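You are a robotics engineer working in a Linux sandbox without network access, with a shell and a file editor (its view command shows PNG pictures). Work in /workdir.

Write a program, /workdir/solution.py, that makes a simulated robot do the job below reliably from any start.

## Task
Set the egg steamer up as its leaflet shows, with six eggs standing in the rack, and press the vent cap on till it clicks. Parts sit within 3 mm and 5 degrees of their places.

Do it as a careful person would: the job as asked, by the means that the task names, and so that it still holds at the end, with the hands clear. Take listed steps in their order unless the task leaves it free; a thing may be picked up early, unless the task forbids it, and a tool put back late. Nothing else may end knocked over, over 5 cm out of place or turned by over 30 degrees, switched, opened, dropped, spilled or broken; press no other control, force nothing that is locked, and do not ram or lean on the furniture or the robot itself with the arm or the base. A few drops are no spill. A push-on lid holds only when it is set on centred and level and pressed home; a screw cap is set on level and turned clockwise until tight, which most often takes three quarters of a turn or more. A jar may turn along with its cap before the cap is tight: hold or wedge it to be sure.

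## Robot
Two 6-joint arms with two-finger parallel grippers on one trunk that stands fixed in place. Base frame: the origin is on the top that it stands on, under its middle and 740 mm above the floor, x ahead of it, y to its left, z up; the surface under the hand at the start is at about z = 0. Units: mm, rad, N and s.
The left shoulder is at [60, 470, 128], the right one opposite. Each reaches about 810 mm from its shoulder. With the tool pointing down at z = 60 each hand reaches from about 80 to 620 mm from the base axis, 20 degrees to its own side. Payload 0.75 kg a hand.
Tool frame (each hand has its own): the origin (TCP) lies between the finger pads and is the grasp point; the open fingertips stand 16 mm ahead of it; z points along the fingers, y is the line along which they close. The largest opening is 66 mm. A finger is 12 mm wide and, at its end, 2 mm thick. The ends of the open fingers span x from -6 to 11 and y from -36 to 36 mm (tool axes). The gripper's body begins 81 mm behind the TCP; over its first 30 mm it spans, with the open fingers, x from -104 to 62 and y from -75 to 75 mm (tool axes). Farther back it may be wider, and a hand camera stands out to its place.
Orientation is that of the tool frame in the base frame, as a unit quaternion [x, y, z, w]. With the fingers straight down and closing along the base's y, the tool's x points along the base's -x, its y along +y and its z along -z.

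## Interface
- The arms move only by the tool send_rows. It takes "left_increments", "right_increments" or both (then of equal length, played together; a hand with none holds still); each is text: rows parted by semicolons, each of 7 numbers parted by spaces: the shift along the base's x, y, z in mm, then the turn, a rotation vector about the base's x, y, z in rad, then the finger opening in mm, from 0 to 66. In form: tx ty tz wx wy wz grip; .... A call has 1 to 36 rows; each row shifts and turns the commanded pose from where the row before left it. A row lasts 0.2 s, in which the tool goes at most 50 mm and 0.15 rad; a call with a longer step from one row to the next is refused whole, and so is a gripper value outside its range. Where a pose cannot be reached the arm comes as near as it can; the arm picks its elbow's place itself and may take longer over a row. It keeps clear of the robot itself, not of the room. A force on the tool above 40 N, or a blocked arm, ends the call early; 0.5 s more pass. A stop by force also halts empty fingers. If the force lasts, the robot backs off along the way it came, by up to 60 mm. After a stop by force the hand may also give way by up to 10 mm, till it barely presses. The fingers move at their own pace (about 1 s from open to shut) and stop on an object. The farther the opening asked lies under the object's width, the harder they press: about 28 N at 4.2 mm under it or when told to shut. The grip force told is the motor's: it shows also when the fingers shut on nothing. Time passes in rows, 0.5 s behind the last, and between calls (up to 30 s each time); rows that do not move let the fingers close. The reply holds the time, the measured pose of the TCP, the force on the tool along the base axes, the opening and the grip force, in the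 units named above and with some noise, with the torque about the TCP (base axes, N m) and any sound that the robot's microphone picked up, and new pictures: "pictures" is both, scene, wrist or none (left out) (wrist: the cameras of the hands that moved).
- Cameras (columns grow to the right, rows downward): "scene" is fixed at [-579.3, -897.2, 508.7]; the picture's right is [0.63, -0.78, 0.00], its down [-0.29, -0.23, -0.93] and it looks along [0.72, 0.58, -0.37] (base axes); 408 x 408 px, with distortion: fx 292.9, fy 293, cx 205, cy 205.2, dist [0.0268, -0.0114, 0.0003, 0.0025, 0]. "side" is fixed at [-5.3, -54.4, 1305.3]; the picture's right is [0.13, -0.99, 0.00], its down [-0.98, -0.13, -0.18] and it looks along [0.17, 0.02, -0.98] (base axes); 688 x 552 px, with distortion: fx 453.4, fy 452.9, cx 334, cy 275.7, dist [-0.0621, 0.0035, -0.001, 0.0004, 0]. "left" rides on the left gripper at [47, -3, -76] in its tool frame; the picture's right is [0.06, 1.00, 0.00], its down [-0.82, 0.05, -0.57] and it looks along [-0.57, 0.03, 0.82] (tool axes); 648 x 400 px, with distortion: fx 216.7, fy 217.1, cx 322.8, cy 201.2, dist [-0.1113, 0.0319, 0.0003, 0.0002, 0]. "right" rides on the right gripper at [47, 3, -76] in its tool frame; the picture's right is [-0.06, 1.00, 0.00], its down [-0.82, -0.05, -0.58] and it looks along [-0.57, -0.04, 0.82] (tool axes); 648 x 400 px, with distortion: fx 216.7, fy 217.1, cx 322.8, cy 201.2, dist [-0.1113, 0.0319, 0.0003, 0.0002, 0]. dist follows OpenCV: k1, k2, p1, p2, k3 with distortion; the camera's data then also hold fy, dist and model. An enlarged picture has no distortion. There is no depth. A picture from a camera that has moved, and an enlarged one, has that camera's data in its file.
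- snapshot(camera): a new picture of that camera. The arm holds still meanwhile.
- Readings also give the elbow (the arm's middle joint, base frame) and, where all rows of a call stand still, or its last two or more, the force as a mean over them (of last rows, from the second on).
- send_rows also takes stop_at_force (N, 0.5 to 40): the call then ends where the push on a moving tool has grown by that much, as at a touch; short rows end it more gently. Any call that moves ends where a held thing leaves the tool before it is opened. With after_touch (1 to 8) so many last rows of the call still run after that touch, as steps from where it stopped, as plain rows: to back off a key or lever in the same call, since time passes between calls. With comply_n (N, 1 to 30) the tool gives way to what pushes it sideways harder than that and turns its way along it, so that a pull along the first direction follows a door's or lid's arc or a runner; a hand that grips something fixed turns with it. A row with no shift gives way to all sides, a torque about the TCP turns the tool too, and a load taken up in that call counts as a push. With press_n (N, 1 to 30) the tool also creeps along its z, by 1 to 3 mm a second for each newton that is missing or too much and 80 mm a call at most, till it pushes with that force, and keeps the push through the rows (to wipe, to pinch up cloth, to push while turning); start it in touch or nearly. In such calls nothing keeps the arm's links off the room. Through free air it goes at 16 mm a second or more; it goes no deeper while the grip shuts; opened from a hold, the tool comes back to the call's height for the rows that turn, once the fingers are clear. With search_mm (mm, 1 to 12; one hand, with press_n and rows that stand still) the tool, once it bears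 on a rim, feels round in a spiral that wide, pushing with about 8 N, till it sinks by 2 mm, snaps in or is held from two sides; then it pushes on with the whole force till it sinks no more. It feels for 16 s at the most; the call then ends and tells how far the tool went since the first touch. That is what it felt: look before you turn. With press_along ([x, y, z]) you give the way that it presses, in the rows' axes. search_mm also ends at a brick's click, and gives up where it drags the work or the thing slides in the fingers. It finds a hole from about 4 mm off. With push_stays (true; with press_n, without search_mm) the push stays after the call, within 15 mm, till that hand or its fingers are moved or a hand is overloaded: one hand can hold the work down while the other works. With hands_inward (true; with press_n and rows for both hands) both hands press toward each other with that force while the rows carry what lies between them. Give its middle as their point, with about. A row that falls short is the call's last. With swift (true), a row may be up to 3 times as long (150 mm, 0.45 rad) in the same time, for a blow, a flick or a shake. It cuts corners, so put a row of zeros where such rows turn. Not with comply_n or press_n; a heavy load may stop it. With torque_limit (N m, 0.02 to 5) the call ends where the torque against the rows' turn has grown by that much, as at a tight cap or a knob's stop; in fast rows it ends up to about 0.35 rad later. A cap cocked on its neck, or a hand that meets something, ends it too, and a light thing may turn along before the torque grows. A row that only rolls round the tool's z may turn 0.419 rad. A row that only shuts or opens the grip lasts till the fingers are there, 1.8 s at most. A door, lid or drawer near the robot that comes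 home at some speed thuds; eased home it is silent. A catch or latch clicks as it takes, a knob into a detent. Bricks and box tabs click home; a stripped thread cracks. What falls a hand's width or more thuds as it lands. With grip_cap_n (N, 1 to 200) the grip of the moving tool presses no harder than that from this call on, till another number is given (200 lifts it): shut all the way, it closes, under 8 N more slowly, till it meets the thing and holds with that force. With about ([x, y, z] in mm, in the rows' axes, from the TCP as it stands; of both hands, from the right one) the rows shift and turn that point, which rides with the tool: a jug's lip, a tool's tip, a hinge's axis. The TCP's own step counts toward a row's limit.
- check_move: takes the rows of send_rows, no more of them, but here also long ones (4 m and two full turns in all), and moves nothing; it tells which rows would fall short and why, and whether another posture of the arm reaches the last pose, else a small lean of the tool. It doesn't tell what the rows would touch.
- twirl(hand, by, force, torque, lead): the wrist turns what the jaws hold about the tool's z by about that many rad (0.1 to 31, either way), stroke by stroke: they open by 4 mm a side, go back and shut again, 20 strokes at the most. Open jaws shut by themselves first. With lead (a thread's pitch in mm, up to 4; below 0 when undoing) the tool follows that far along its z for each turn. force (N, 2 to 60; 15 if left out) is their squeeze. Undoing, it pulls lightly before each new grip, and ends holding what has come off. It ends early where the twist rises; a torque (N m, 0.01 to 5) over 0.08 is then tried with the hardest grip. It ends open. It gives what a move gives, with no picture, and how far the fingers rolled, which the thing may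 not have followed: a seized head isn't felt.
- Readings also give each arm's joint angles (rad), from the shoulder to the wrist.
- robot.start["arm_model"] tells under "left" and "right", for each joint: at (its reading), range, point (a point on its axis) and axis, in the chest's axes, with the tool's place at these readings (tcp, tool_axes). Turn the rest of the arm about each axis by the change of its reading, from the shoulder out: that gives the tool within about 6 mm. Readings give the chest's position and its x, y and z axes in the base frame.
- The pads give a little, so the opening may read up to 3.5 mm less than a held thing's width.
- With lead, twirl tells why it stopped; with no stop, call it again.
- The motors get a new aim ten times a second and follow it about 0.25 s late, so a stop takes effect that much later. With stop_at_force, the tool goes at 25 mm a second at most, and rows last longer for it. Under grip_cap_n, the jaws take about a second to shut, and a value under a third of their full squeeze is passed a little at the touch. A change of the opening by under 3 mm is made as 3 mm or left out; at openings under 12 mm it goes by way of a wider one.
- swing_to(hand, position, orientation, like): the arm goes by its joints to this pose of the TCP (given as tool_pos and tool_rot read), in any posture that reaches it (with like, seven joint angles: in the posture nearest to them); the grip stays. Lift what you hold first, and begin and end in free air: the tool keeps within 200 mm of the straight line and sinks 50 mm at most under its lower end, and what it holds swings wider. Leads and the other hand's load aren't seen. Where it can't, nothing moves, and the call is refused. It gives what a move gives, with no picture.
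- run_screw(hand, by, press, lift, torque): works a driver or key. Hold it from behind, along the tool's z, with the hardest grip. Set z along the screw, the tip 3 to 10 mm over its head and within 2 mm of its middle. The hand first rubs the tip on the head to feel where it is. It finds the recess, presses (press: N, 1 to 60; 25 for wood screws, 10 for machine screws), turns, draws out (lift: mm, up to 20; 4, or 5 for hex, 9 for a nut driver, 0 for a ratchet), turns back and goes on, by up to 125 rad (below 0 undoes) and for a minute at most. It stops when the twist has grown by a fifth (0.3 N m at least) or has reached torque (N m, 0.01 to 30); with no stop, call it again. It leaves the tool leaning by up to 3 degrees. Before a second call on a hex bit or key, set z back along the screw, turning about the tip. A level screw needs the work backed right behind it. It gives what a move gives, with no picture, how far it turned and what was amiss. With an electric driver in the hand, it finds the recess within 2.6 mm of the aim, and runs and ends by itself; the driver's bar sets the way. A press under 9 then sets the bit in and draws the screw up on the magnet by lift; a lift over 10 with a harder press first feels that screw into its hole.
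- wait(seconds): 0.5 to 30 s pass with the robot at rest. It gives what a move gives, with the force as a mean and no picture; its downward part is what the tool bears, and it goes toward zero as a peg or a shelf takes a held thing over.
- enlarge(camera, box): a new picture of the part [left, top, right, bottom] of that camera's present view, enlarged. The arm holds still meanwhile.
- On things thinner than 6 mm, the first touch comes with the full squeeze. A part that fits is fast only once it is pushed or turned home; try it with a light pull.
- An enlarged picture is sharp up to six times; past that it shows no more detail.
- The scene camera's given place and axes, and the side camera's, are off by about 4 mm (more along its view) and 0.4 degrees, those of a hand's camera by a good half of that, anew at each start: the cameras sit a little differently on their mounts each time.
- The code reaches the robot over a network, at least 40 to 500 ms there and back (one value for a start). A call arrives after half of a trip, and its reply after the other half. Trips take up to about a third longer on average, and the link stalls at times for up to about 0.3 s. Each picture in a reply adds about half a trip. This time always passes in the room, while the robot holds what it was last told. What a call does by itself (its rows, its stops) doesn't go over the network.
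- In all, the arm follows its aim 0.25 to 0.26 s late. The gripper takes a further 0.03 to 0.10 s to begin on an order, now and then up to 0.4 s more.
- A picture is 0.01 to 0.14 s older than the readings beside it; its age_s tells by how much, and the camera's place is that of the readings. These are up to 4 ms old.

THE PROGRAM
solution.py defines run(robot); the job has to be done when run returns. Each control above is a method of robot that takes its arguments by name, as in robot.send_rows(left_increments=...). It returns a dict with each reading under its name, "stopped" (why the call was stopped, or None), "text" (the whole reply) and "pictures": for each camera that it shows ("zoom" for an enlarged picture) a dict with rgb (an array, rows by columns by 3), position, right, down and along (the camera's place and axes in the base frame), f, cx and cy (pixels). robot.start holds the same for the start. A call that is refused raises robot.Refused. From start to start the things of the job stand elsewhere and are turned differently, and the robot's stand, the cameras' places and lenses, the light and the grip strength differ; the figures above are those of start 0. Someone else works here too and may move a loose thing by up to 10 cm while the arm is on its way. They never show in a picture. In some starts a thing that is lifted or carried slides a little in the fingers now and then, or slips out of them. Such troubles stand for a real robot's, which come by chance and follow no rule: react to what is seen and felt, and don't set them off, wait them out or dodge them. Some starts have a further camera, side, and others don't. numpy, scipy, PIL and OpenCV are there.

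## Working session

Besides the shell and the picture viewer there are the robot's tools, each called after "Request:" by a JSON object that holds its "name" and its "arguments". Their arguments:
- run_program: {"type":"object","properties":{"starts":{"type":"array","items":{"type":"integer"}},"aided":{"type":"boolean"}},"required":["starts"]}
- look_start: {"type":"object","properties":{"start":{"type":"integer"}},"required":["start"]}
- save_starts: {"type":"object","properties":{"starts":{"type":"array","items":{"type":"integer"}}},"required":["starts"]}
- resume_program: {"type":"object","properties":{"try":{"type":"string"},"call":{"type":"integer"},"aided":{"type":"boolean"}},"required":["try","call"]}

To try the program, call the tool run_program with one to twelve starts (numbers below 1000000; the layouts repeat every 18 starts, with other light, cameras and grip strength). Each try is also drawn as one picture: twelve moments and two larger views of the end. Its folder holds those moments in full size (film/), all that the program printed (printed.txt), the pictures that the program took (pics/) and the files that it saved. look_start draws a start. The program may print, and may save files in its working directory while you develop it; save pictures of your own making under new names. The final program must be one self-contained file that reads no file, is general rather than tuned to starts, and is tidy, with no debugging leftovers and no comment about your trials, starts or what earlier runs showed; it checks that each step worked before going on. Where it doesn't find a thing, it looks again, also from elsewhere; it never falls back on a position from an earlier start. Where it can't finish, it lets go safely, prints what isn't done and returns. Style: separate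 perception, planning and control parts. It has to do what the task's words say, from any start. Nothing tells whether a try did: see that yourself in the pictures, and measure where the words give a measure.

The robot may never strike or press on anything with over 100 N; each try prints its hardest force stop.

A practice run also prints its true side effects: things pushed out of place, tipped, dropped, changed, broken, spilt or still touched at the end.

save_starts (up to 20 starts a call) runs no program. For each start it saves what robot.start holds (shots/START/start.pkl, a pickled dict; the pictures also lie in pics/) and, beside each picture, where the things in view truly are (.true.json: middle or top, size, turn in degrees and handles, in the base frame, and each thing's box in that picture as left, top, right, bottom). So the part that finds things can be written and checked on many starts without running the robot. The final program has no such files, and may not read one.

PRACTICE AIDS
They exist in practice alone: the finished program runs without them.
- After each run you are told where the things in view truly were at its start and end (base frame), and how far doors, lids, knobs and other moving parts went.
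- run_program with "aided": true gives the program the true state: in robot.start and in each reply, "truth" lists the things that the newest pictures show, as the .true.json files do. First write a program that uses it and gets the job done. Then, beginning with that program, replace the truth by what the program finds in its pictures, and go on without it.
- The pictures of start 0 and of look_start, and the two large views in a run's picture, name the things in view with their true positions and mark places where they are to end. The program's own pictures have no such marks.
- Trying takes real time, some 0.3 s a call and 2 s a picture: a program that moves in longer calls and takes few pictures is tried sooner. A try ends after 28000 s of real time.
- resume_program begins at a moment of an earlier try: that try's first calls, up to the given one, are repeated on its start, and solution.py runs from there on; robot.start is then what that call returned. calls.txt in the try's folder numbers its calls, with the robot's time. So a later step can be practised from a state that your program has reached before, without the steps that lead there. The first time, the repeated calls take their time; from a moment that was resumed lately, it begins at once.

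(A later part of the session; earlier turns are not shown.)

```bash
cd /workdir; cat src/60_job.py
```

```text
# =============================================================================
# The job
# =============================================================================

class GiveUp(Exception):
    """The job cannot be finished."""


@dataclass(frozen=True)
class Step:
    """One part to be set on another, at a spot in that one's frame."""
    kind: Kind
    support: Kind
    spot: tuple
    tolerance: tuple = (1.9, 2.2)   # sideways and up: a part farther off is set again


STEPS = (
    Step(DISH, BASE, (0, 0, 21.3), (3.0, 4.5)),
    Step(RACK, BASE, (0, 0, 43.0), (0.9, 2.2)),     # the collar has to fit round it
    *(Step(EGG, RACK, (*hole, 15.6), (2.4, 3.2)) for hole in RACK_HOLES),
    Step(COLLAR, BASE, (0, 0, 43.0), (1.9, 1.8)),
    Step(TIER, COLLAR, (0, 0, 53.3), (1.9, 4.0)),
    *(Step(CUP, TIER, (*hole, 3.8), (2.2, 2.4)) for hole in TIER_HOLES),
    Step(LID, TIER, (0, 0, 11.0), (1.9, 2.6)),
    Step(CAP, LID, (0, 0, 53.6)),
)


class Arms:
    """Lets one hand at a time, `hand`, work over the table while the other is parked."""

    def __init__(self, hands, world, planner):
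        self.hands, self.world, self.planner = hands, world, planner
        self.out = list(self.hands.values())
        self.hand = self.out[0]

    def travel(self, goal):
        self.hand.follow(self.planner.route(self.hand.name, goal), 30 if self.world.held() else 44)

    def view(self, point, height, yaw=0.0, tilt=0.0):
        self.travel(self.planner.viewpoint(self.hand.name, point, height, yaw, tilt))

    def withdraw(self):
        """Rise from among the parts with empty fingers, and let them open on the next move."""
        tool = self.hand.arm.tool()
        self.hand.straight(self.planner.raised(self.hand.name, tool, 45), 12)
        self.hand.opening = 66.0

    def park(self, but=None):
        for hand in [hand for hand in self.out if hand.name != but]:
            self.hand = hand
            self.travel(self.planner.parking(hand.name))
            self.out.remove(hand)

    def use(self, name):
        self.park(but=name)
        self.hand = self.hands[name]
        self.out = [self.hand]
        return self.hand


class Search:
    """Looks round for parts, from the likeliest place to everywhere."""

    SCORES = (0.55, 0.45)       # what counts as found, in the first round and in the last

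    def __init__(self, world, eyes, planner, arms):
        self.world, self.eyes, self.planner, self.arms = world, eyes, planner, arms
        self.lead = None        # where something was last seen
        self.calibrated = set()

    def _view(self, hand, point, height, yaw=0.0, tilt=0.0):
        self.arms.use(hand)
        self.arms.view(point, height, yaw, tilt)
        picture = self.eyes.snapshot(hand)
        self.eyes.take_bearings(picture)
        return picture

    def _pictures(self, height):
        """One set of pictures after the other, which in the end cover the table."""
        lead, self.lead = self.lead, None
        if lead is not None:
            yield [self._view(self.arms.hand.name, lead * (1, 1, 0), 300 + height)]
        self.arms.park()
        yield self.eyes.overview()
        for hand, point in self.planner.scan_points(np.zeros(3) if lead is None else lead):
            yield [self._view(hand, point, 370)]

    def calibrate(self, hand):
        """Learn an arm's errors, once, by looking at the large parts from several postures."""
        if hand in self.calibrated:
            return
        side = np.sign(self.world.arms[hand].linkage.shoulder[1])
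        large = [thing.pose()[:3, 3] for thing in self.world.things if not thing.kind.round]
        middle = np.mean(large, 0) * (1, 1, 0) + (0, 130 * side, 0)
        for height, yaw, tilt in ((340, 0.0, 0.35), (300, 1.1 * side, 0.1), (290, -0.9 * side, 0.2)):
            self.eyes.discover_stand([self._view(hand, middle, height, yaw, tilt)])
        self.calibrated.add(hand)

    def survey(self):
        """Look until every part has been seen or the whole table has been looked at."""
        for pictures in self._pictures(0):
            self.eyes.discover(pictures, self.SCORES[0])
            if all(len(self.world.all_of(kind)) == kind.count for kind in PARTS):
                return

    def loose(self, kind, height=0.0):
        """The loose parts of a kind; missing ones are looked for on the table and at `height`."""
        wanted = kind.count if self.lead is not None else len(self.world.seated(kind)) + 1
        for score in self.SCORES:
            pictures = self._pictures(height)
            while len(self.world.all_of(kind)) < wanted and (batch := next(pictures, None)) is not None:
                self.eyes.discover(batch, score, {0.0, height})
        if not self.world.loose(kind):
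            raise GiveUp("no %s was found" % kind.name)
        return self.world.loose(kind)

    def steamer(self):
        """Find the steamer again after it has been moved."""
        base = self.world.all_of(BASE)[0]
        self.world.loosen(base, spread(8, 0, 0, 0.05))
        for score in self.SCORES:
            self.lead = base.pose()[:3, 3]
            if any(self.eyes.rediscover_steamer(pictures, score) for pictures in self._pictures(100)):
                return
        raise GiveUp("the steamer was not found again")

    def lose(self, thing):
        self.lead = thing.pose()[:3, 3]
        self.world.forget(thing)


class Job:
    """Works through the leaflet's steps, checking each and trying again where it failed."""

    MOST_TRIES = 9
    CAP_FORCE = 30.0

    def __init__(self, robot):
        self.world = World(robot.start)
        self.eyes = Eyes(robot, self.world)
        hands = {name: Hand(robot, self.world, name) for name in self.world.arms}
        self.planner = Planner(self.world, self.eyes.clutter,
                               lambda name, *path: hands[name].may_follow(*path))
        self.arms = Arms(hands, self.world, self.planner)
        self.search = Search(self.world, self.eyes, self.planner, self.arms)
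        self.tries, self.placings = Counter(), Counter()
        self.off_place = set()      # seated parts that are to be slid into place
        self.surveyed = self.steamer_lost = self.clicked = False

    # ---- the state of the work

    def seat_of(self, step):
        spot = np.array(step.spot, float)
        if step.kind is COLLAR:     # midway in the groove between the base's wall and the rack
            spot[:2] = self.world.all_of(RACK)[0].local[:2, 3] / 2
        return Seat(self.world.all_of(step.support)[0], pose(origin=spot))

    def part_at(self, step):
        return next((thing for thing in self.world.seated(step.kind)
                     if distance(thing.local, pose(origin=step.spot)) < 15), None)

    def open_steps(self):
        return [step for step in STEPS if self.part_at(step) in (None, *self.off_place)]

    def next_step(self):
        """The first open step. Far places are filled first, so that no part is carried over its like."""
        first = self.open_steps()[0]
        loose = [thing.pose() for thing in self.world.loose(first.kind)]
        if first.kind.count == 1 or not loose:
            return first
        middle = self.seat_of(first).support.pose()
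        toward = (max(loose, key=lambda frame: distance(frame, middle)) - middle)[:2, 3]
        return min((step for step in self.open_steps() if step.kind is first.kind),
                   key=lambda step: self.seat_of(step).pose()[:2, 3] @ toward)

    def sits_well(self, thing, leeway):
        """Whether a part is in one of its places; more is allowed the oftener it has been set."""
        if thing.kind is CAP:
            return self.clicked
        return any((self.seat_of(step).misfit(thing) - 0.3 * max(0, self.placings[step] - 1)
                    < np.multiply(step.tolerance, leeway)).all()
                   for step in STEPS if step.kind is thing.kind)

    def judge(self, thing, leeway=1.0):
        """Mark a part that sits badly to be slid into place, or count it as loose again."""
        self.off_place.discard(thing)
        if self.sits_well(thing, leeway):
            return
        if thing.kind in SLIDING_GRIPS and distance(thing.local, pose()) < 8 and lean(thing.local) < 0.1:
            self.off_place.add(thing)
        else:
            self.world.restart(thing, thing.pose(), spread(1.5, 1, 0.01, 0.015))

    # ---- looking

    def sight_steamer(self, picture):
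        if not self.eyes.follow_steamer(picture):
            self.steamer_lost = True
            raise Mishap("the steamer is not where it was")

    def sight_load(self, thing, support=None):
        """Check that a part is still held, and measure it together with what it is to go on."""
        hand, grip = self.arms.hand, GRIPS[thing.kind]
        if not grip.fits(hand.arm.opening):
            raise Mishap("the %s is no longer held" % thing.kind.name)
        picture = self.eyes.look(hand.name, [thing, support or thing])
        self.world.loosen(thing, grip.doubt(thing.local, 0.4, 0.2 * grip.play))
        self.eyes.update(picture, thing, grip.doubt(thing.local, 4, grip.slip, across=0.12), gain=0.15)
        if support:
            self.sight_steamer(picture)

    def inspect(self, step):
        """Look at the parts of the kind just set, and at what may have been pushed with them."""
        support, astray = self.seat_of(step).support, spread(6, 5, 0.08, 0.06)
        middle = support.pose()[:3, 3] + (step.spot[2] + step.kind.top) * UP
        unseen = self.world.seated(step.kind)
        for yaw in (0.0, 1.2):
            self.arms.view(middle, middle[2] + 165, yaw)
            picture = self.eyes.look(self.arms.hand.name, unseen + self.world.all_of(BASE))
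            self.sight_steamer(picture)
            if step.kind in (CUP, CAP):
                self.eyes.update(picture, support, astray)
            unseen = [thing for thing in unseen if not self.eyes.update(picture, thing, astray)]
            if not unseen:
                break
        for thing in self.world.seated(step.kind):
            if thing in unseen and not self.clicked:
                self.search.lose(thing)
            else:
                self.judge(thing)
        if step.kind in (EGG, CUP, CAP):
            self.judge(support, leeway=1.6)
        if step in self.open_steps():
            if step.kind is COLLAR:
                self.judge(self.world.all_of(RACK)[0])
            raise Mishap("the %s is not in its place" % step.kind.name)

    # ---- picking and placing

    def sight_loose(self, thing, first):
        """Look closely at a part that is about to be picked."""
        expected = thing.pose()
        picture = self.eyes.look(self.arms.hand.name, [thing])
        if first and thing.kind is EGG:
            self.eyes.check_stance(picture, thing)
        if not self.eyes.confirm(picture, thing, first):
            self.search.lose(thing)
            raise Mishap("the %s is not where it was seen" % thing.kind.name)
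        if expected[:3, 2] @ thing.pose()[:3, 2] < 0.98:
            raise Mishap("the %s does not stand as was thought" % thing.kind.name)

    def pick(self, thing, plan):
        hand, grip = self.arms.hand, GRIPS[thing.kind]
        self.arms.travel(self.planner.hover(hand.name, thing.pose() @ plan.grasp))
        self.sight_loose(thing, first=True)
        hand.set_fingers(grip.approach)
        tool = thing.pose() @ plan.grasp
        height = thing.points()[:, 2].max() + 6 - apply(tool, FINGERTIP)[2]
        hand.straight(self.planner.raised(hand.name, tool, height), 20)
        self.sight_loose(thing, first=False)
        self.planner.bad_grasps.append(tool)
        hand.settle(thing.pose() @ plan.grasp, 1.2, 1.5, tries=3)
        hand.set_fingers(0, grip.force)
        if not grip.fits(hand.arm.opening):
            hand.set_fingers(grip.approach)
            raise Mishap("the fingers did not close on the %s as they should" % thing.kind.name)
        self.planner.bad_grasps.pop()
        local = grip.hanging(hand.arm.tool(), thing.pose())
        self.world.restart(thing, local, grip.doubt(local, 1.5, grip.play), holder=hand.arm)
        hand.straight(shifted(hand.arm.tool(), (15 if thing.kind.round else 35) * UP), 10)
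        self.sight_load(thing)

    def lower(self, thing, seats):
        """Bring the held part down to one of the seats, and return that seat."""
        hand = self.arms.hand
        chosen = self.planner.setting_down(hand.name, thing, seats)
        if not chosen:
            raise Mishap("the %s cannot be set down as it is held" % thing.kind.name)
        seat, drop = chosen

        def goal(height):
            return shifted(seat.pose() @ inverse(thing.local), (drop + height) * UP)

        low_way = thing.kind.round and self.planner.low_route(hand.name, thing, goal(22))
        if low_way:
            hand.follow(low_way, 16)
        else:
            self.arms.travel(self.planner.raised(hand.name, goal(68), 0))
        self.sight_load(thing, seat.support)
        for _ in range(4):
            hand.straight(goal(16))
            self.sight_load(thing, seat.support)
            hand.settle(goal(0), 0.5, 1.3, tries=4, pace=8, point=thing.local[:3, 3])
            self.world.jostle()
            self.sight_load(thing, seat.support)
            if not seat.support or (seat.misfit(thing, drop) < (0.8, 2.0)).all():
                return seat
        if (seat.misfit(thing, drop) > (3.0, 6.0)).any():
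            raise Mishap("the %s could not be brought over its place" % thing.kind.name)
        return seat

    def release(self, thing, seat):
        self.arms.hand.set_fingers(GRIPS[thing.kind].release)
        self.let_lie(thing, seat)

    def let_lie(self, thing, seat):
        doubt = spread(1.5, 1, min(0.03, 1 / thing.kind.half_size[1]), 0.015)
        self.world.restart(thing, seat.local, doubt, support=seat.support)
        self.arms.withdraw()

    def put_aside(self, thing):
        """Free the hand after a mishap: put the part on the table, if it is still held."""
        hand = self.arms.hand
        if GRIPS[thing.kind].fits(hand.arm.opening):
            spots = self.planner.free_spots(thing, {hand.name})
            if self.planner.setting_down(hand.name, thing, spots):
                self.release(thing, self.lower(thing, spots))
                return
            self.arms.travel(self.planner.laying_down(hand.name, thing, spots))
        self.search.lose(thing)
        hand.set_fingers(GRIPS[thing.kind].release)
        self.arms.withdraw()

    # ---- the steps

    def advance(self, step):
        """Bring a part to its place, or to where the other hand can take it there."""
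        seat = self.seat_of(step)
        things = self.search.loose(step.kind, seat.pose()[2, 3] + step.kind.bottom)
        nearest = min(things, key=lambda thing: distance(thing.pose(), seat.pose()))
        if distance(nearest.pose(), seat.pose()) < 2 * step.kind.radius + 10:
            things = [nearest]      # it is in the way of any other
        thing, plan = self.planner.next_move(things, seat, self.arms.hand.name)
        if not plan:
            self.search.lose(things[0])
            raise Mishap("no way was found to take the " + step.kind.name)
        self.search.calibrate(plan.hand)
        hand = self.arms.use(plan.hand)
        self.pick(thing, plan)
        seat = self.lower(thing, [plan.seat])
        if seat.support and step.kind is COLLAR:
            hand.bed_in(shifted(seat.pose() @ inverse(thing.local), -0.5 * UP))
        if seat.support and step.kind is CAP:
            self.clicked = hand.press(self.CAP_FORCE)
        self.release(thing, seat)
        if seat.support:
            self.placings[step] += 1
            self.inspect(step)
        else:
            self.planner.relays[thing] += 1

    def adjust(self, step):
        """Slide a part that lies a little off its place, without lifting it."""
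        thing, grip = self.part_at(step), SLIDING_GRIPS[step.kind]
        plan = self.planner.sliding(thing, self.seat_of(step), self.arms.hand.name)
        if plan:
            self.search.calibrate(plan.hand)
            hand = self.arms.use(plan.hand)
            self.arms.travel(self.planner.raised(hand.name, thing.pose() @ plan.grasp, 70))
            hand.set_fingers(grip.approach)
            self.sight_steamer(self.eyes.look(hand.name, self.world.steamer()))
            hand.settle(thing.pose() @ plan.grasp, 0.6, 1.5, tries=4, pace=10)
            try:
                hand.set_fingers(0, grip.force)
                goal = plan.seat.pose() @ plan.grasp
                hand.drag(shifted(goal, (hand.arm.tool() - goal)[2, 3] * UP))
                if step.kind is COLLAR:
                    hand.bed_in(shifted(goal, -0.5 * UP))
            finally:
                hand.set_fingers(grip.release)
            self.world.jostle()
            self.let_lie(thing, plan.seat)
        self.placings[step] += 1
        self.inspect(step)

    def attempt(self, step):
        """Do whatever is needed next on the way to a step."""
        if not self.surveyed:
            self.search.survey()
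            self.search.loose(BASE)
            self.surveyed = True
        if self.world.held():
            self.put_aside(self.world.held())
        if self.steamer_lost:
            self.search.steamer()
            self.steamer_lost = False
        if self.part_at(step):
            self.adjust(step)
        else:
            self.advance(step)

    def work(self):
        for hand in self.world.arms:
            self.world.sight_fingers(self.eyes.lenses[hand])
        while self.open_steps():
            step = self.next_step()
            self.tries[step] += 1
            if self.tries[step] > self.MOST_TRIES:
                raise GiveUp("the %s could not be set in its place" % step.kind.name)
            try:
                self.attempt(step)
            except Mishap as mishap:
                print("Trying again, as %s." % mishap)
                if not self.world.held():
                    with contextlib.suppress(Mishap):
                        self.arms.withdraw()

    def leave(self):
        """Put down whatever is held and take the hands away."""
        for _ in range(3):
            with contextlib.suppress(Mishap):
                if self.world.held():
                    self.put_aside(self.world.held())
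                self.arms.park()
                return


def run(robot):
    job = Job(robot)
    try:
        job.work()
        print("The steamer is set up and its vent cap has clicked.")
    except GiveUp as reason:
        missing = [step.kind.name for step in job.open_steps()]
        print("Stopped, as %s. Not done: %s." % (reason, ", ".join(missing)))
    job.leave()
```

```bash
cd /workdir; cat runs/034_start16/printed.txt; grep -nE "PLAN|LOW|Trying|OFF|SLIDE|ADJUST|REPLY" runs/034_start16/dev.txt | cut -c1-220 | head -80; cat dev/lg; cat dev/hook.py | head -150
```

```text
Trying again, as the left hand was stopped in row 8 (left hand): the held thing left the tool; the commanded pose is now the measured one.
Trying again, as the left hand was stopped in row 35 (left hand): the held thing left the tool; the commanded pose is now the measured one.
Trying again, as the steamer is not where it was.
Trying again, as no way was found to take the egg.
Trying again, as no way was found to take the egg.
Trying again, as no way was found to take the egg.
Trying again, as no way was found to take the egg.
Trying again, as no way was found to take the egg.
Trying again, as no way was found to take the egg.
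Trying again, as no way was found to take the egg.
Trying again, as no way was found to take the egg.
Trying again, as no way was found to take the egg.
Stopped, as the egg could not be set in its place. Not done: egg, clear collar, upper tier, omelette cup, omelette cup, lid, vent cap.
cpu 303 t 1283 calls 556
58:  18|  13  PLAN water dish [297. 195.  -0.] left cost 13.8 tilt 0.24 
162:  58| 146  PLAN egg rack [453. 202.   0.] left cost 2.1 tilt 0.00 
172:  66| 162    REPLY stopped in row 8 (left hand): the held thing left the tool; the commanded pose is now the measured one {'stopped in row 8 (left hand)': 'the held thing left the tool; the commanded pose is now the 
173:  66| 162 Trying again, as the left hand was stopped in row 8 (left hand): the held thing left the tool; the commanded pose is now the measured one.
184:  73| 170  PLAN egg rack [454. 204.  -0.] left cost 2.1 tilt 0.00 
232:  96| 219  PLAN egg [180. 303.  27.] left cost 7.8 tilt 0.20 
244: 105| 236     LOW egg 0.1s len 419 stand 16 16 16 16 16 16 16 16 16 16 16 40 56 60 60 60 60 60 63 63 63 60
283: 118| 268  PLAN egg [ 75. 281.  27.] left cost 13.6 tilt 0.40 
294: 129| 289     LOW egg 0.2s len 495 stand 42 20 16 16 16 16 16 16 16 16 16 16 22 43 57 60 60 60 61 61 60 60 60 61 61
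339: 143| 328  PLAN egg [348. 343.  31.] left cost 6.2 tilt 0.00 
350: 153| 347     LOW egg 0.1s len 408 stand 30 30 30 26 16 16 16 16 16 16 16 16 16 36 52 60 60 60 60 66 76 58
351: 154| 356    REPLY stopped in row 35 (left hand): the held thing left the tool; the commanded pose is now the measured one {'stopped in row 35 (left hand)': 'the held thing left the tool; the commanded pose is now th
352: 154| 356 Trying again, as the left hand was stopped in row 35 (left hand): the held thing left the tool; the commanded pose is now the measured one.
368: 162| 367  PLAN egg [348. 401.  31.] left cost 4.6 tilt 0.00 
379: 173| 395     LOW egg 0.1s len 466 stand 30 30 30 30 30 30 25 16 16 16 16 16 16 16 16 16 46 56 60 60 60 60 69 80
384: 176| 405 Trying again, as the steamer is not where it was.
385: 176| 405     LOW egg 0.1s len 195 stand 80 73 65 60 60 60 60 60 60 53 31 16
533: 250| 563  PLAN egg [ 244. -129.   60.] right cost 5.6 tilt 0.00 
570: 265| 594     LOW egg 0.1s len 59 stand 98 98 98 96 90 80 80
616: 278| 623  ADJUST egg rack [ 1.4  1.2 43.4]
642: 290| 646  PLAN egg [325. 125.  26.] right cost 14.1 tilt 0.40 
653: 299| 664     LOW egg 0.1s len 203 stand 16 16 18 40 55 60 60 60 60 60 68 75 81
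695: 309| 685  ADJUST egg rack [-2.8 -0.3 43.3]
719: 323| 712  PLAN egg [407. 401.  31.] left cost 6.4 tilt 0.00 
730: 333| 738     LOW egg 0.2s len 452 stand 30 30 30 30 30 30 30 20 16 16 16 16 16 16 16 16 16 16 41 56 60 60 60
813: 356| 789  ADJUST egg rack [-3.4 -2.2 43.3]
855: 380| 836  PLAN egg [307. -78.  63.] right cost 7.9 tilt 0.07 
866: 392| 874     LOW egg 0.1s len 82 stand 81 86 86 87 87 86 78 72
916: 403| 898  ADJUST egg rack [ 2.9  2.8 43.2]
940: 420| 934  PLAN egg [491. 369.  27.] left cost 18.6 tilt 0.40 
951: 430| 963     LOW egg 0.2s len 529 stand 69 69 49 43 43 43 43 43 38 16 16 16 16 16 20 25 25 25 27 47 60 77 86 86 84 74 58
993: 444| 999 Trying again, as no way was found to take the egg.
1007: 459|1020 Trying again, as no way was found to take the egg.
1020: 473|1056 Trying again, as no way was found to take the egg.
1034: 487|1093 Trying again, as no way was found to take the egg.
1048: 501|1128 Trying again, as no way was found to take the egg.
1062: 514|1162 Trying again, as no way was found to take the egg.
1077: 527|1197 Trying again, as no way was found to take the egg.
1090: 541|1233 Trying again, as no way was found to take the egg.
1105: 555|1269 Trying again, as no way was found to take the egg.
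#!/bin/bash
# lg run from to [regex]: compact log between call numbers
f=$(ls -d /workdir/runs/$1 | head -1)/dev.txt
awk -F'|' -v a=$2 -v b=$3 '$1>=a && $1<=b' $f | grep -v "REPLY \['\(taken\|[0-9.]* times\)" | grep -E "${4:-.}" | sed -E 's/ +/ /g; s/\[ /[/g; s/ \]/]/g; s/true tilt/tt/; s/yawerr/ye/; s/omelette //; s/steamer //; s/water //; s/clear //; s/upper //; s/egg rack/rack/; s/\| *[0-9]+ / /; s/-0\.( |\])/0\1/g; s/\.( |\])/\1/g' | cut -c1-${W:-170}


# ---------------- DEV HOOK (not part of the final program) ----------------
import pickle, time, sys, traceback, builtins
np.set_printoptions(suppress=True, linewidth=200, precision=1)
_KIND={'steamer base':BASE,'water dish':DISH,'egg rack':RACK,'clear collar':COLLAR,'upper tier':TIER,'steamer lid':LID,'white egg':EGG,'omelette cup':CUP,'vent cap':CAP}
_DEV=open('dev.txt','w')
_G=dict(t=0,calls=0,pic=0,truth=[],job=None)
_OPT=globals().get('_OPT',{})
def print(*a,**k):
    builtins.print('%4d|%4.0f'%(_G['calls'],_G['t']),*a,file=_DEV,flush=True)
    if not str(a[0]).startswith(' '): builtins.print(*[str(x)[:230] for x in a])
_LOG=[];_MOV=[];_PICS={};_TRUTH=[]
class _Robot:
    def __init__(s,r):
        s.r=r;s.Refused=r.Refused;s.start=dict(r.start)
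        if _OPT.get('noside'): s.start['pictures']={k:v for k,v in r.start['pictures'].items() if k!='side'}
    def __getattr__(s,n):
        def f(**k):
            r=getattr(s.r,n)(**k);_G['calls']+=1;_G['t']=r.get('t',_G['t']);_G['reply']=r
            if r.get('pictures'):
                _G['truth']=r.get('truth',[]);_TRUTH.append((_G['calls'],_G['t'],_G['truth']))
                for d in r['pictures'].values(): d['call']=_G['calls'];d['truth']=_G['truth']
            extra=[x for x in r if x not in('stopped','text','t','pictures','truth') and not x.startswith(('left_','right_','chest','left joints','right joints'))]
            if n=='send_rows' and (r.get('stopped') or extra or 'press_n' in k): print('   REPLY',r.get('stopped'),{x:r[x] for x in extra},r['left_contact_force'],r['right_contact_force'])
            return r
        return f
_pinit=Picture.__init__
def _pi(p,c,d):
    _pinit(p,c,d);p.n=d.get('call',0);p.truth=d.get('truth',[]);p.data={k:v for k,v in d.items() if k not in('rgb','truth')}
Picture.__init__=_pi
def _true(p,kind,T):
    c=[o for o in p.truth if _KIND.get(o['name']) is kind]
    if not c: return ''
    o=min(c,key=lambda o:np.hypot(*(np.array(o['centre'][:2])-T[:2,3])))
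    mid=apply(T,(0,-2*(kind is BASE),(kind.top+kind.bottom)/2))
    return ' | err %s lean %.0f true tilt %s yawerr %.1f'%(mid-o['centre'],np.degrees(lean(T)),o.get('tilt'),0 if kind.round else np.degrees(wrapped(heading(T)-np.radians(o['yaw']),np.pi)))
_try=World.try_out
def _tryout(W,p,kind,frame,doubt,thing=None):
    sl=W._slopes(p,frame[:3,3],thing);S=sl@W.covariance@sl.T+doubt;f=_try(W,p,kind,frame,doubt,thing)
    if p.n not in _PICS: _PICS[p.n]=dict(p.data,rgb=cv2.imencode('.jpg',p.rgb,[1,97])[1],truth=p.truth)
    a=W.arms.get(p.camera)
    _LOG.append(dict(n=p.n,cam=p.camera,camT=W.camera_pose(p),tool=a and a.tool(),q=a and a.q,opening=a and a.opening,kind=kind.name,T0=frame,S=S,held=bool(thing and thing.holder),known=bool(thing),
        T=nudged(frame,f.twist) if f else None,score=f and f.score,weakest=f and f.weakest,seen=f and f.seen,bodies=[(k.name,T) for k,T in W.bodies_near(frame,kind.radius+70,thing)]))
    if thing: print('      #%d %s %s%s%s'%(p.n,p.camera,kind.name,' held' if thing.holder else '',' wide' if np.any(doubt) else ''),'none' if f is None else 'sc %.2f wk %.2f seen %.2f %s %s'%(f.score,f.weakest,f.seen,f.twist[:3],np.degrees(f.twist[3:])))
    return f
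World.try_out=_tryout
_mt=World.measure_together
def _together(W,p,things,doubts):
    if p.n not in _PICS: _PICS[p.n]=dict(p.data,rgb=cv2.imencode('.jpg',p.rgb,[1,97])[1],truth=p.truth)
    for f in _mt(W,p,things,doubts):
        print('      #%d JOINT %d sc %.2f wk %.2f'%(p.n,len(things),f.score,f.weakest),f.twist[:3],np.degrees(f.twist[3:]));yield f
World.measure_together=_together
_press=Hand.press
def _pr(h,f):
    c=_G['calls'];T=h.arm.tool();r=_press(h,f);print('  PRESS',r,'calls',_G['calls']-c,twist_between(T,h.arm.tool())[:3],np.degrees(twist_between(T,h.arm.tool())[3:]));return r
Hand.press=_pr
_acc=World.accept
def _accept(W,p,t,f):
    _acc(W,p,t,f);s=_true(p,t.kind,t.pose())
    if s: print('         ->',t.kind.name,s)
World.accept=_accept
_sg=Eyes.sightings
def _sightings(E,ps,kind,*a):
    r=_sg(E,ps,kind,*a)
    for sc,p,T,_ in r:
        if sc>.3: print('    sighting #%d %s %.2f %s lean %.0f%s'%(p.n,kind.name,sc,T[:3,3].round(),np.degrees(lean(T)),_true(p,kind,T)))
    return r
Eyes.sightings=_sightings
_follow=Hand.follow
def _drv(h,tools,pace):
    T0=h.arm.tool();_follow(h,tools,pace)
    _MOV.append(dict(h=h.name,q=h.arm.q.copy(),n=len(tools),pace=pace,err=twist_between(tools[-1],h.arm.tool()),way=twist_between(T0,tools[-1]),F=_G['reply'][h.name+'_contact_force'],t=_G['t'],call=_G['calls']))
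Hand.follow=_drv
_settle=Hand.settle
def _set(h,goal,across,up,tries,pace=15.,point=(0,0,0)):
    c=_G['calls'];_settle(h,goal,across,up,tries,pace,point);e=twist_between(goal,h.arm.tool())
    print('      settle %.1f/%.1f calls %d'%(across,up,_G['calls']-c),apply(h.arm.tool(),point)-apply(goal,point),np.degrees(e[3:]),'F',_G['reply'].get(h.name+'_contact_force'))
Hand.settle=_set
_mf=Seat.misfit
def _misfit(s,t,height=0.):
    r=_mf(s,t,height)
    if t.holder: print('      misfit',t.kind.name,r,(inverse(s.pose())@t.pose())[:3,3])
    return r
Seat.misfit=_misfit
if _OPT.get('skip'): STEPS=tuple(x for x in STEPS if x.kind.name not in _OPT['skip'])
_sf=Hand.set_fingers
def _setf(h,*a,**k):
    _sf(h,*a,**k);print('      fingers',a,h.arm.opening,_G['reply'][h.name+'_grasp_force'])
Hand.set_fingers=_setf
_nm=Planner.next_move
def _next(P,things,seat,w):
    t,p=_nm(P,things,seat,w)
    if p: print(' PLAN',t.kind.name,t.pose()[:3,3].round(),p.hand,'cost %.1f tilt %.2f'%(p.cost,np.pi-lean(t.pose()@p.grasp)),'' if p.seat.support else 'RELAY %s'%p.seat.local[:3,3])
    return t,p
Planner.next_move=_next
_ins=Job.inspect
def _inspect(J,step):
    try: _ins(J,step)
    finally:
        S=J.seat_of(step).pose()
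        for t in J.world.all_of(step.kind):
            L=inverse(S)@t.pose()
            if distance(L,pose())<25: print((' SLIDE' if t in J.off_place else ' SEATED') if t.support else ' OFF',t.kind.name,L[:3,3],J.seat_of(step).misfit(t),'lean %.1f yaw %.1f'%(np.degrees(lean(L)),0 if t.kind.round else np.degrees(wrapped(heading(L),np.pi))))
Job.inspect=_inspect
_adj=Job.adjust
def _adjust(J,step):
    print(' ADJUST',step.kind.name,J.part_at(step).local[:3,3]);_adj(J,step)
Job.adjust=_adjust
_drag=Hand.drag
def _dr(h,goal):
    c=_G['calls'];T=h.arm.tool();_drag(h,goal);print('      drag calls',_G['calls']-c,'wanted',twist_between(T,goal)[:3],'miss',twist_between(goal,h.arm.tool())[:3])
Hand.drag=_dr
if _OPT.get('push'):
    _att=Job.attempt
    def _attempt(J,step):
        so=Job.seat_of
        if step.kind is COLLAR and J.tries[step]==1:
            Job.seat_of=lambda J,s:Seat(so(J,s).support,shifted(so(J,s).local,np.array([*_OPT['push'],0])*(s.kind is RACK)))
            try: J.adjust(STEPS[1])
            except Mishap: pass
            Job.seat_of=so;J.off_place.clear();J.placings[STEPS[1]]=1
        _att(J,step)
    Job.attempt=_attempt
_run=run
def run(robot):
    t0=time.process_time()
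    try: _run(_Robot(robot))
    except Exception: builtins.print(traceback.format_exc()[-900:]);print('  '+traceback.format_exc())
    pickle.dump((_LOG,_PICS,_TRUTH),open('fits.pkl','wb'));pickle.dump(_MOV,open('moves.pkl','wb'));print('cpu %.0f t %.0f calls %d'%(time.process_time()-t0,_G['t'],_G['calls']))
_gc=Planner.guard_cost
def _guard(P,h,T,o):
    c=_G['calls'];r=_gc(P,h,T,o)
    if _G['calls']>c: print('    guard',r,T[:3,3],'tilt %.2f head %.0f'%(np.pi-lean(T),np.degrees(heading(T))),_G['reply']['text'][:90])
    return r
Planner.guard_cost=_guard
_lr=Planner.low_route
def _low(P,h,t,goal):
    c=time.process_time();r=_lr(P,h,t,goal)
    if r:
        p=np.array([(T@t.local)[:3,3] for T in r])
        print('    LOW %s %.1fs len %.0f'%(t.kind.name,time.process_time()-c,np.linalg.norm(np.diff(p[:,:2],axis=0),axis=1).sum()),'stand' if P.clutter.stand is not None else 'NOSTAND',' '.join('%.0f'%z for z in p[::3,2]+t.kind.bottom))
    else: print('    LOW NONE',t.kind.name)
    return r
Planner.low_route=_low
```

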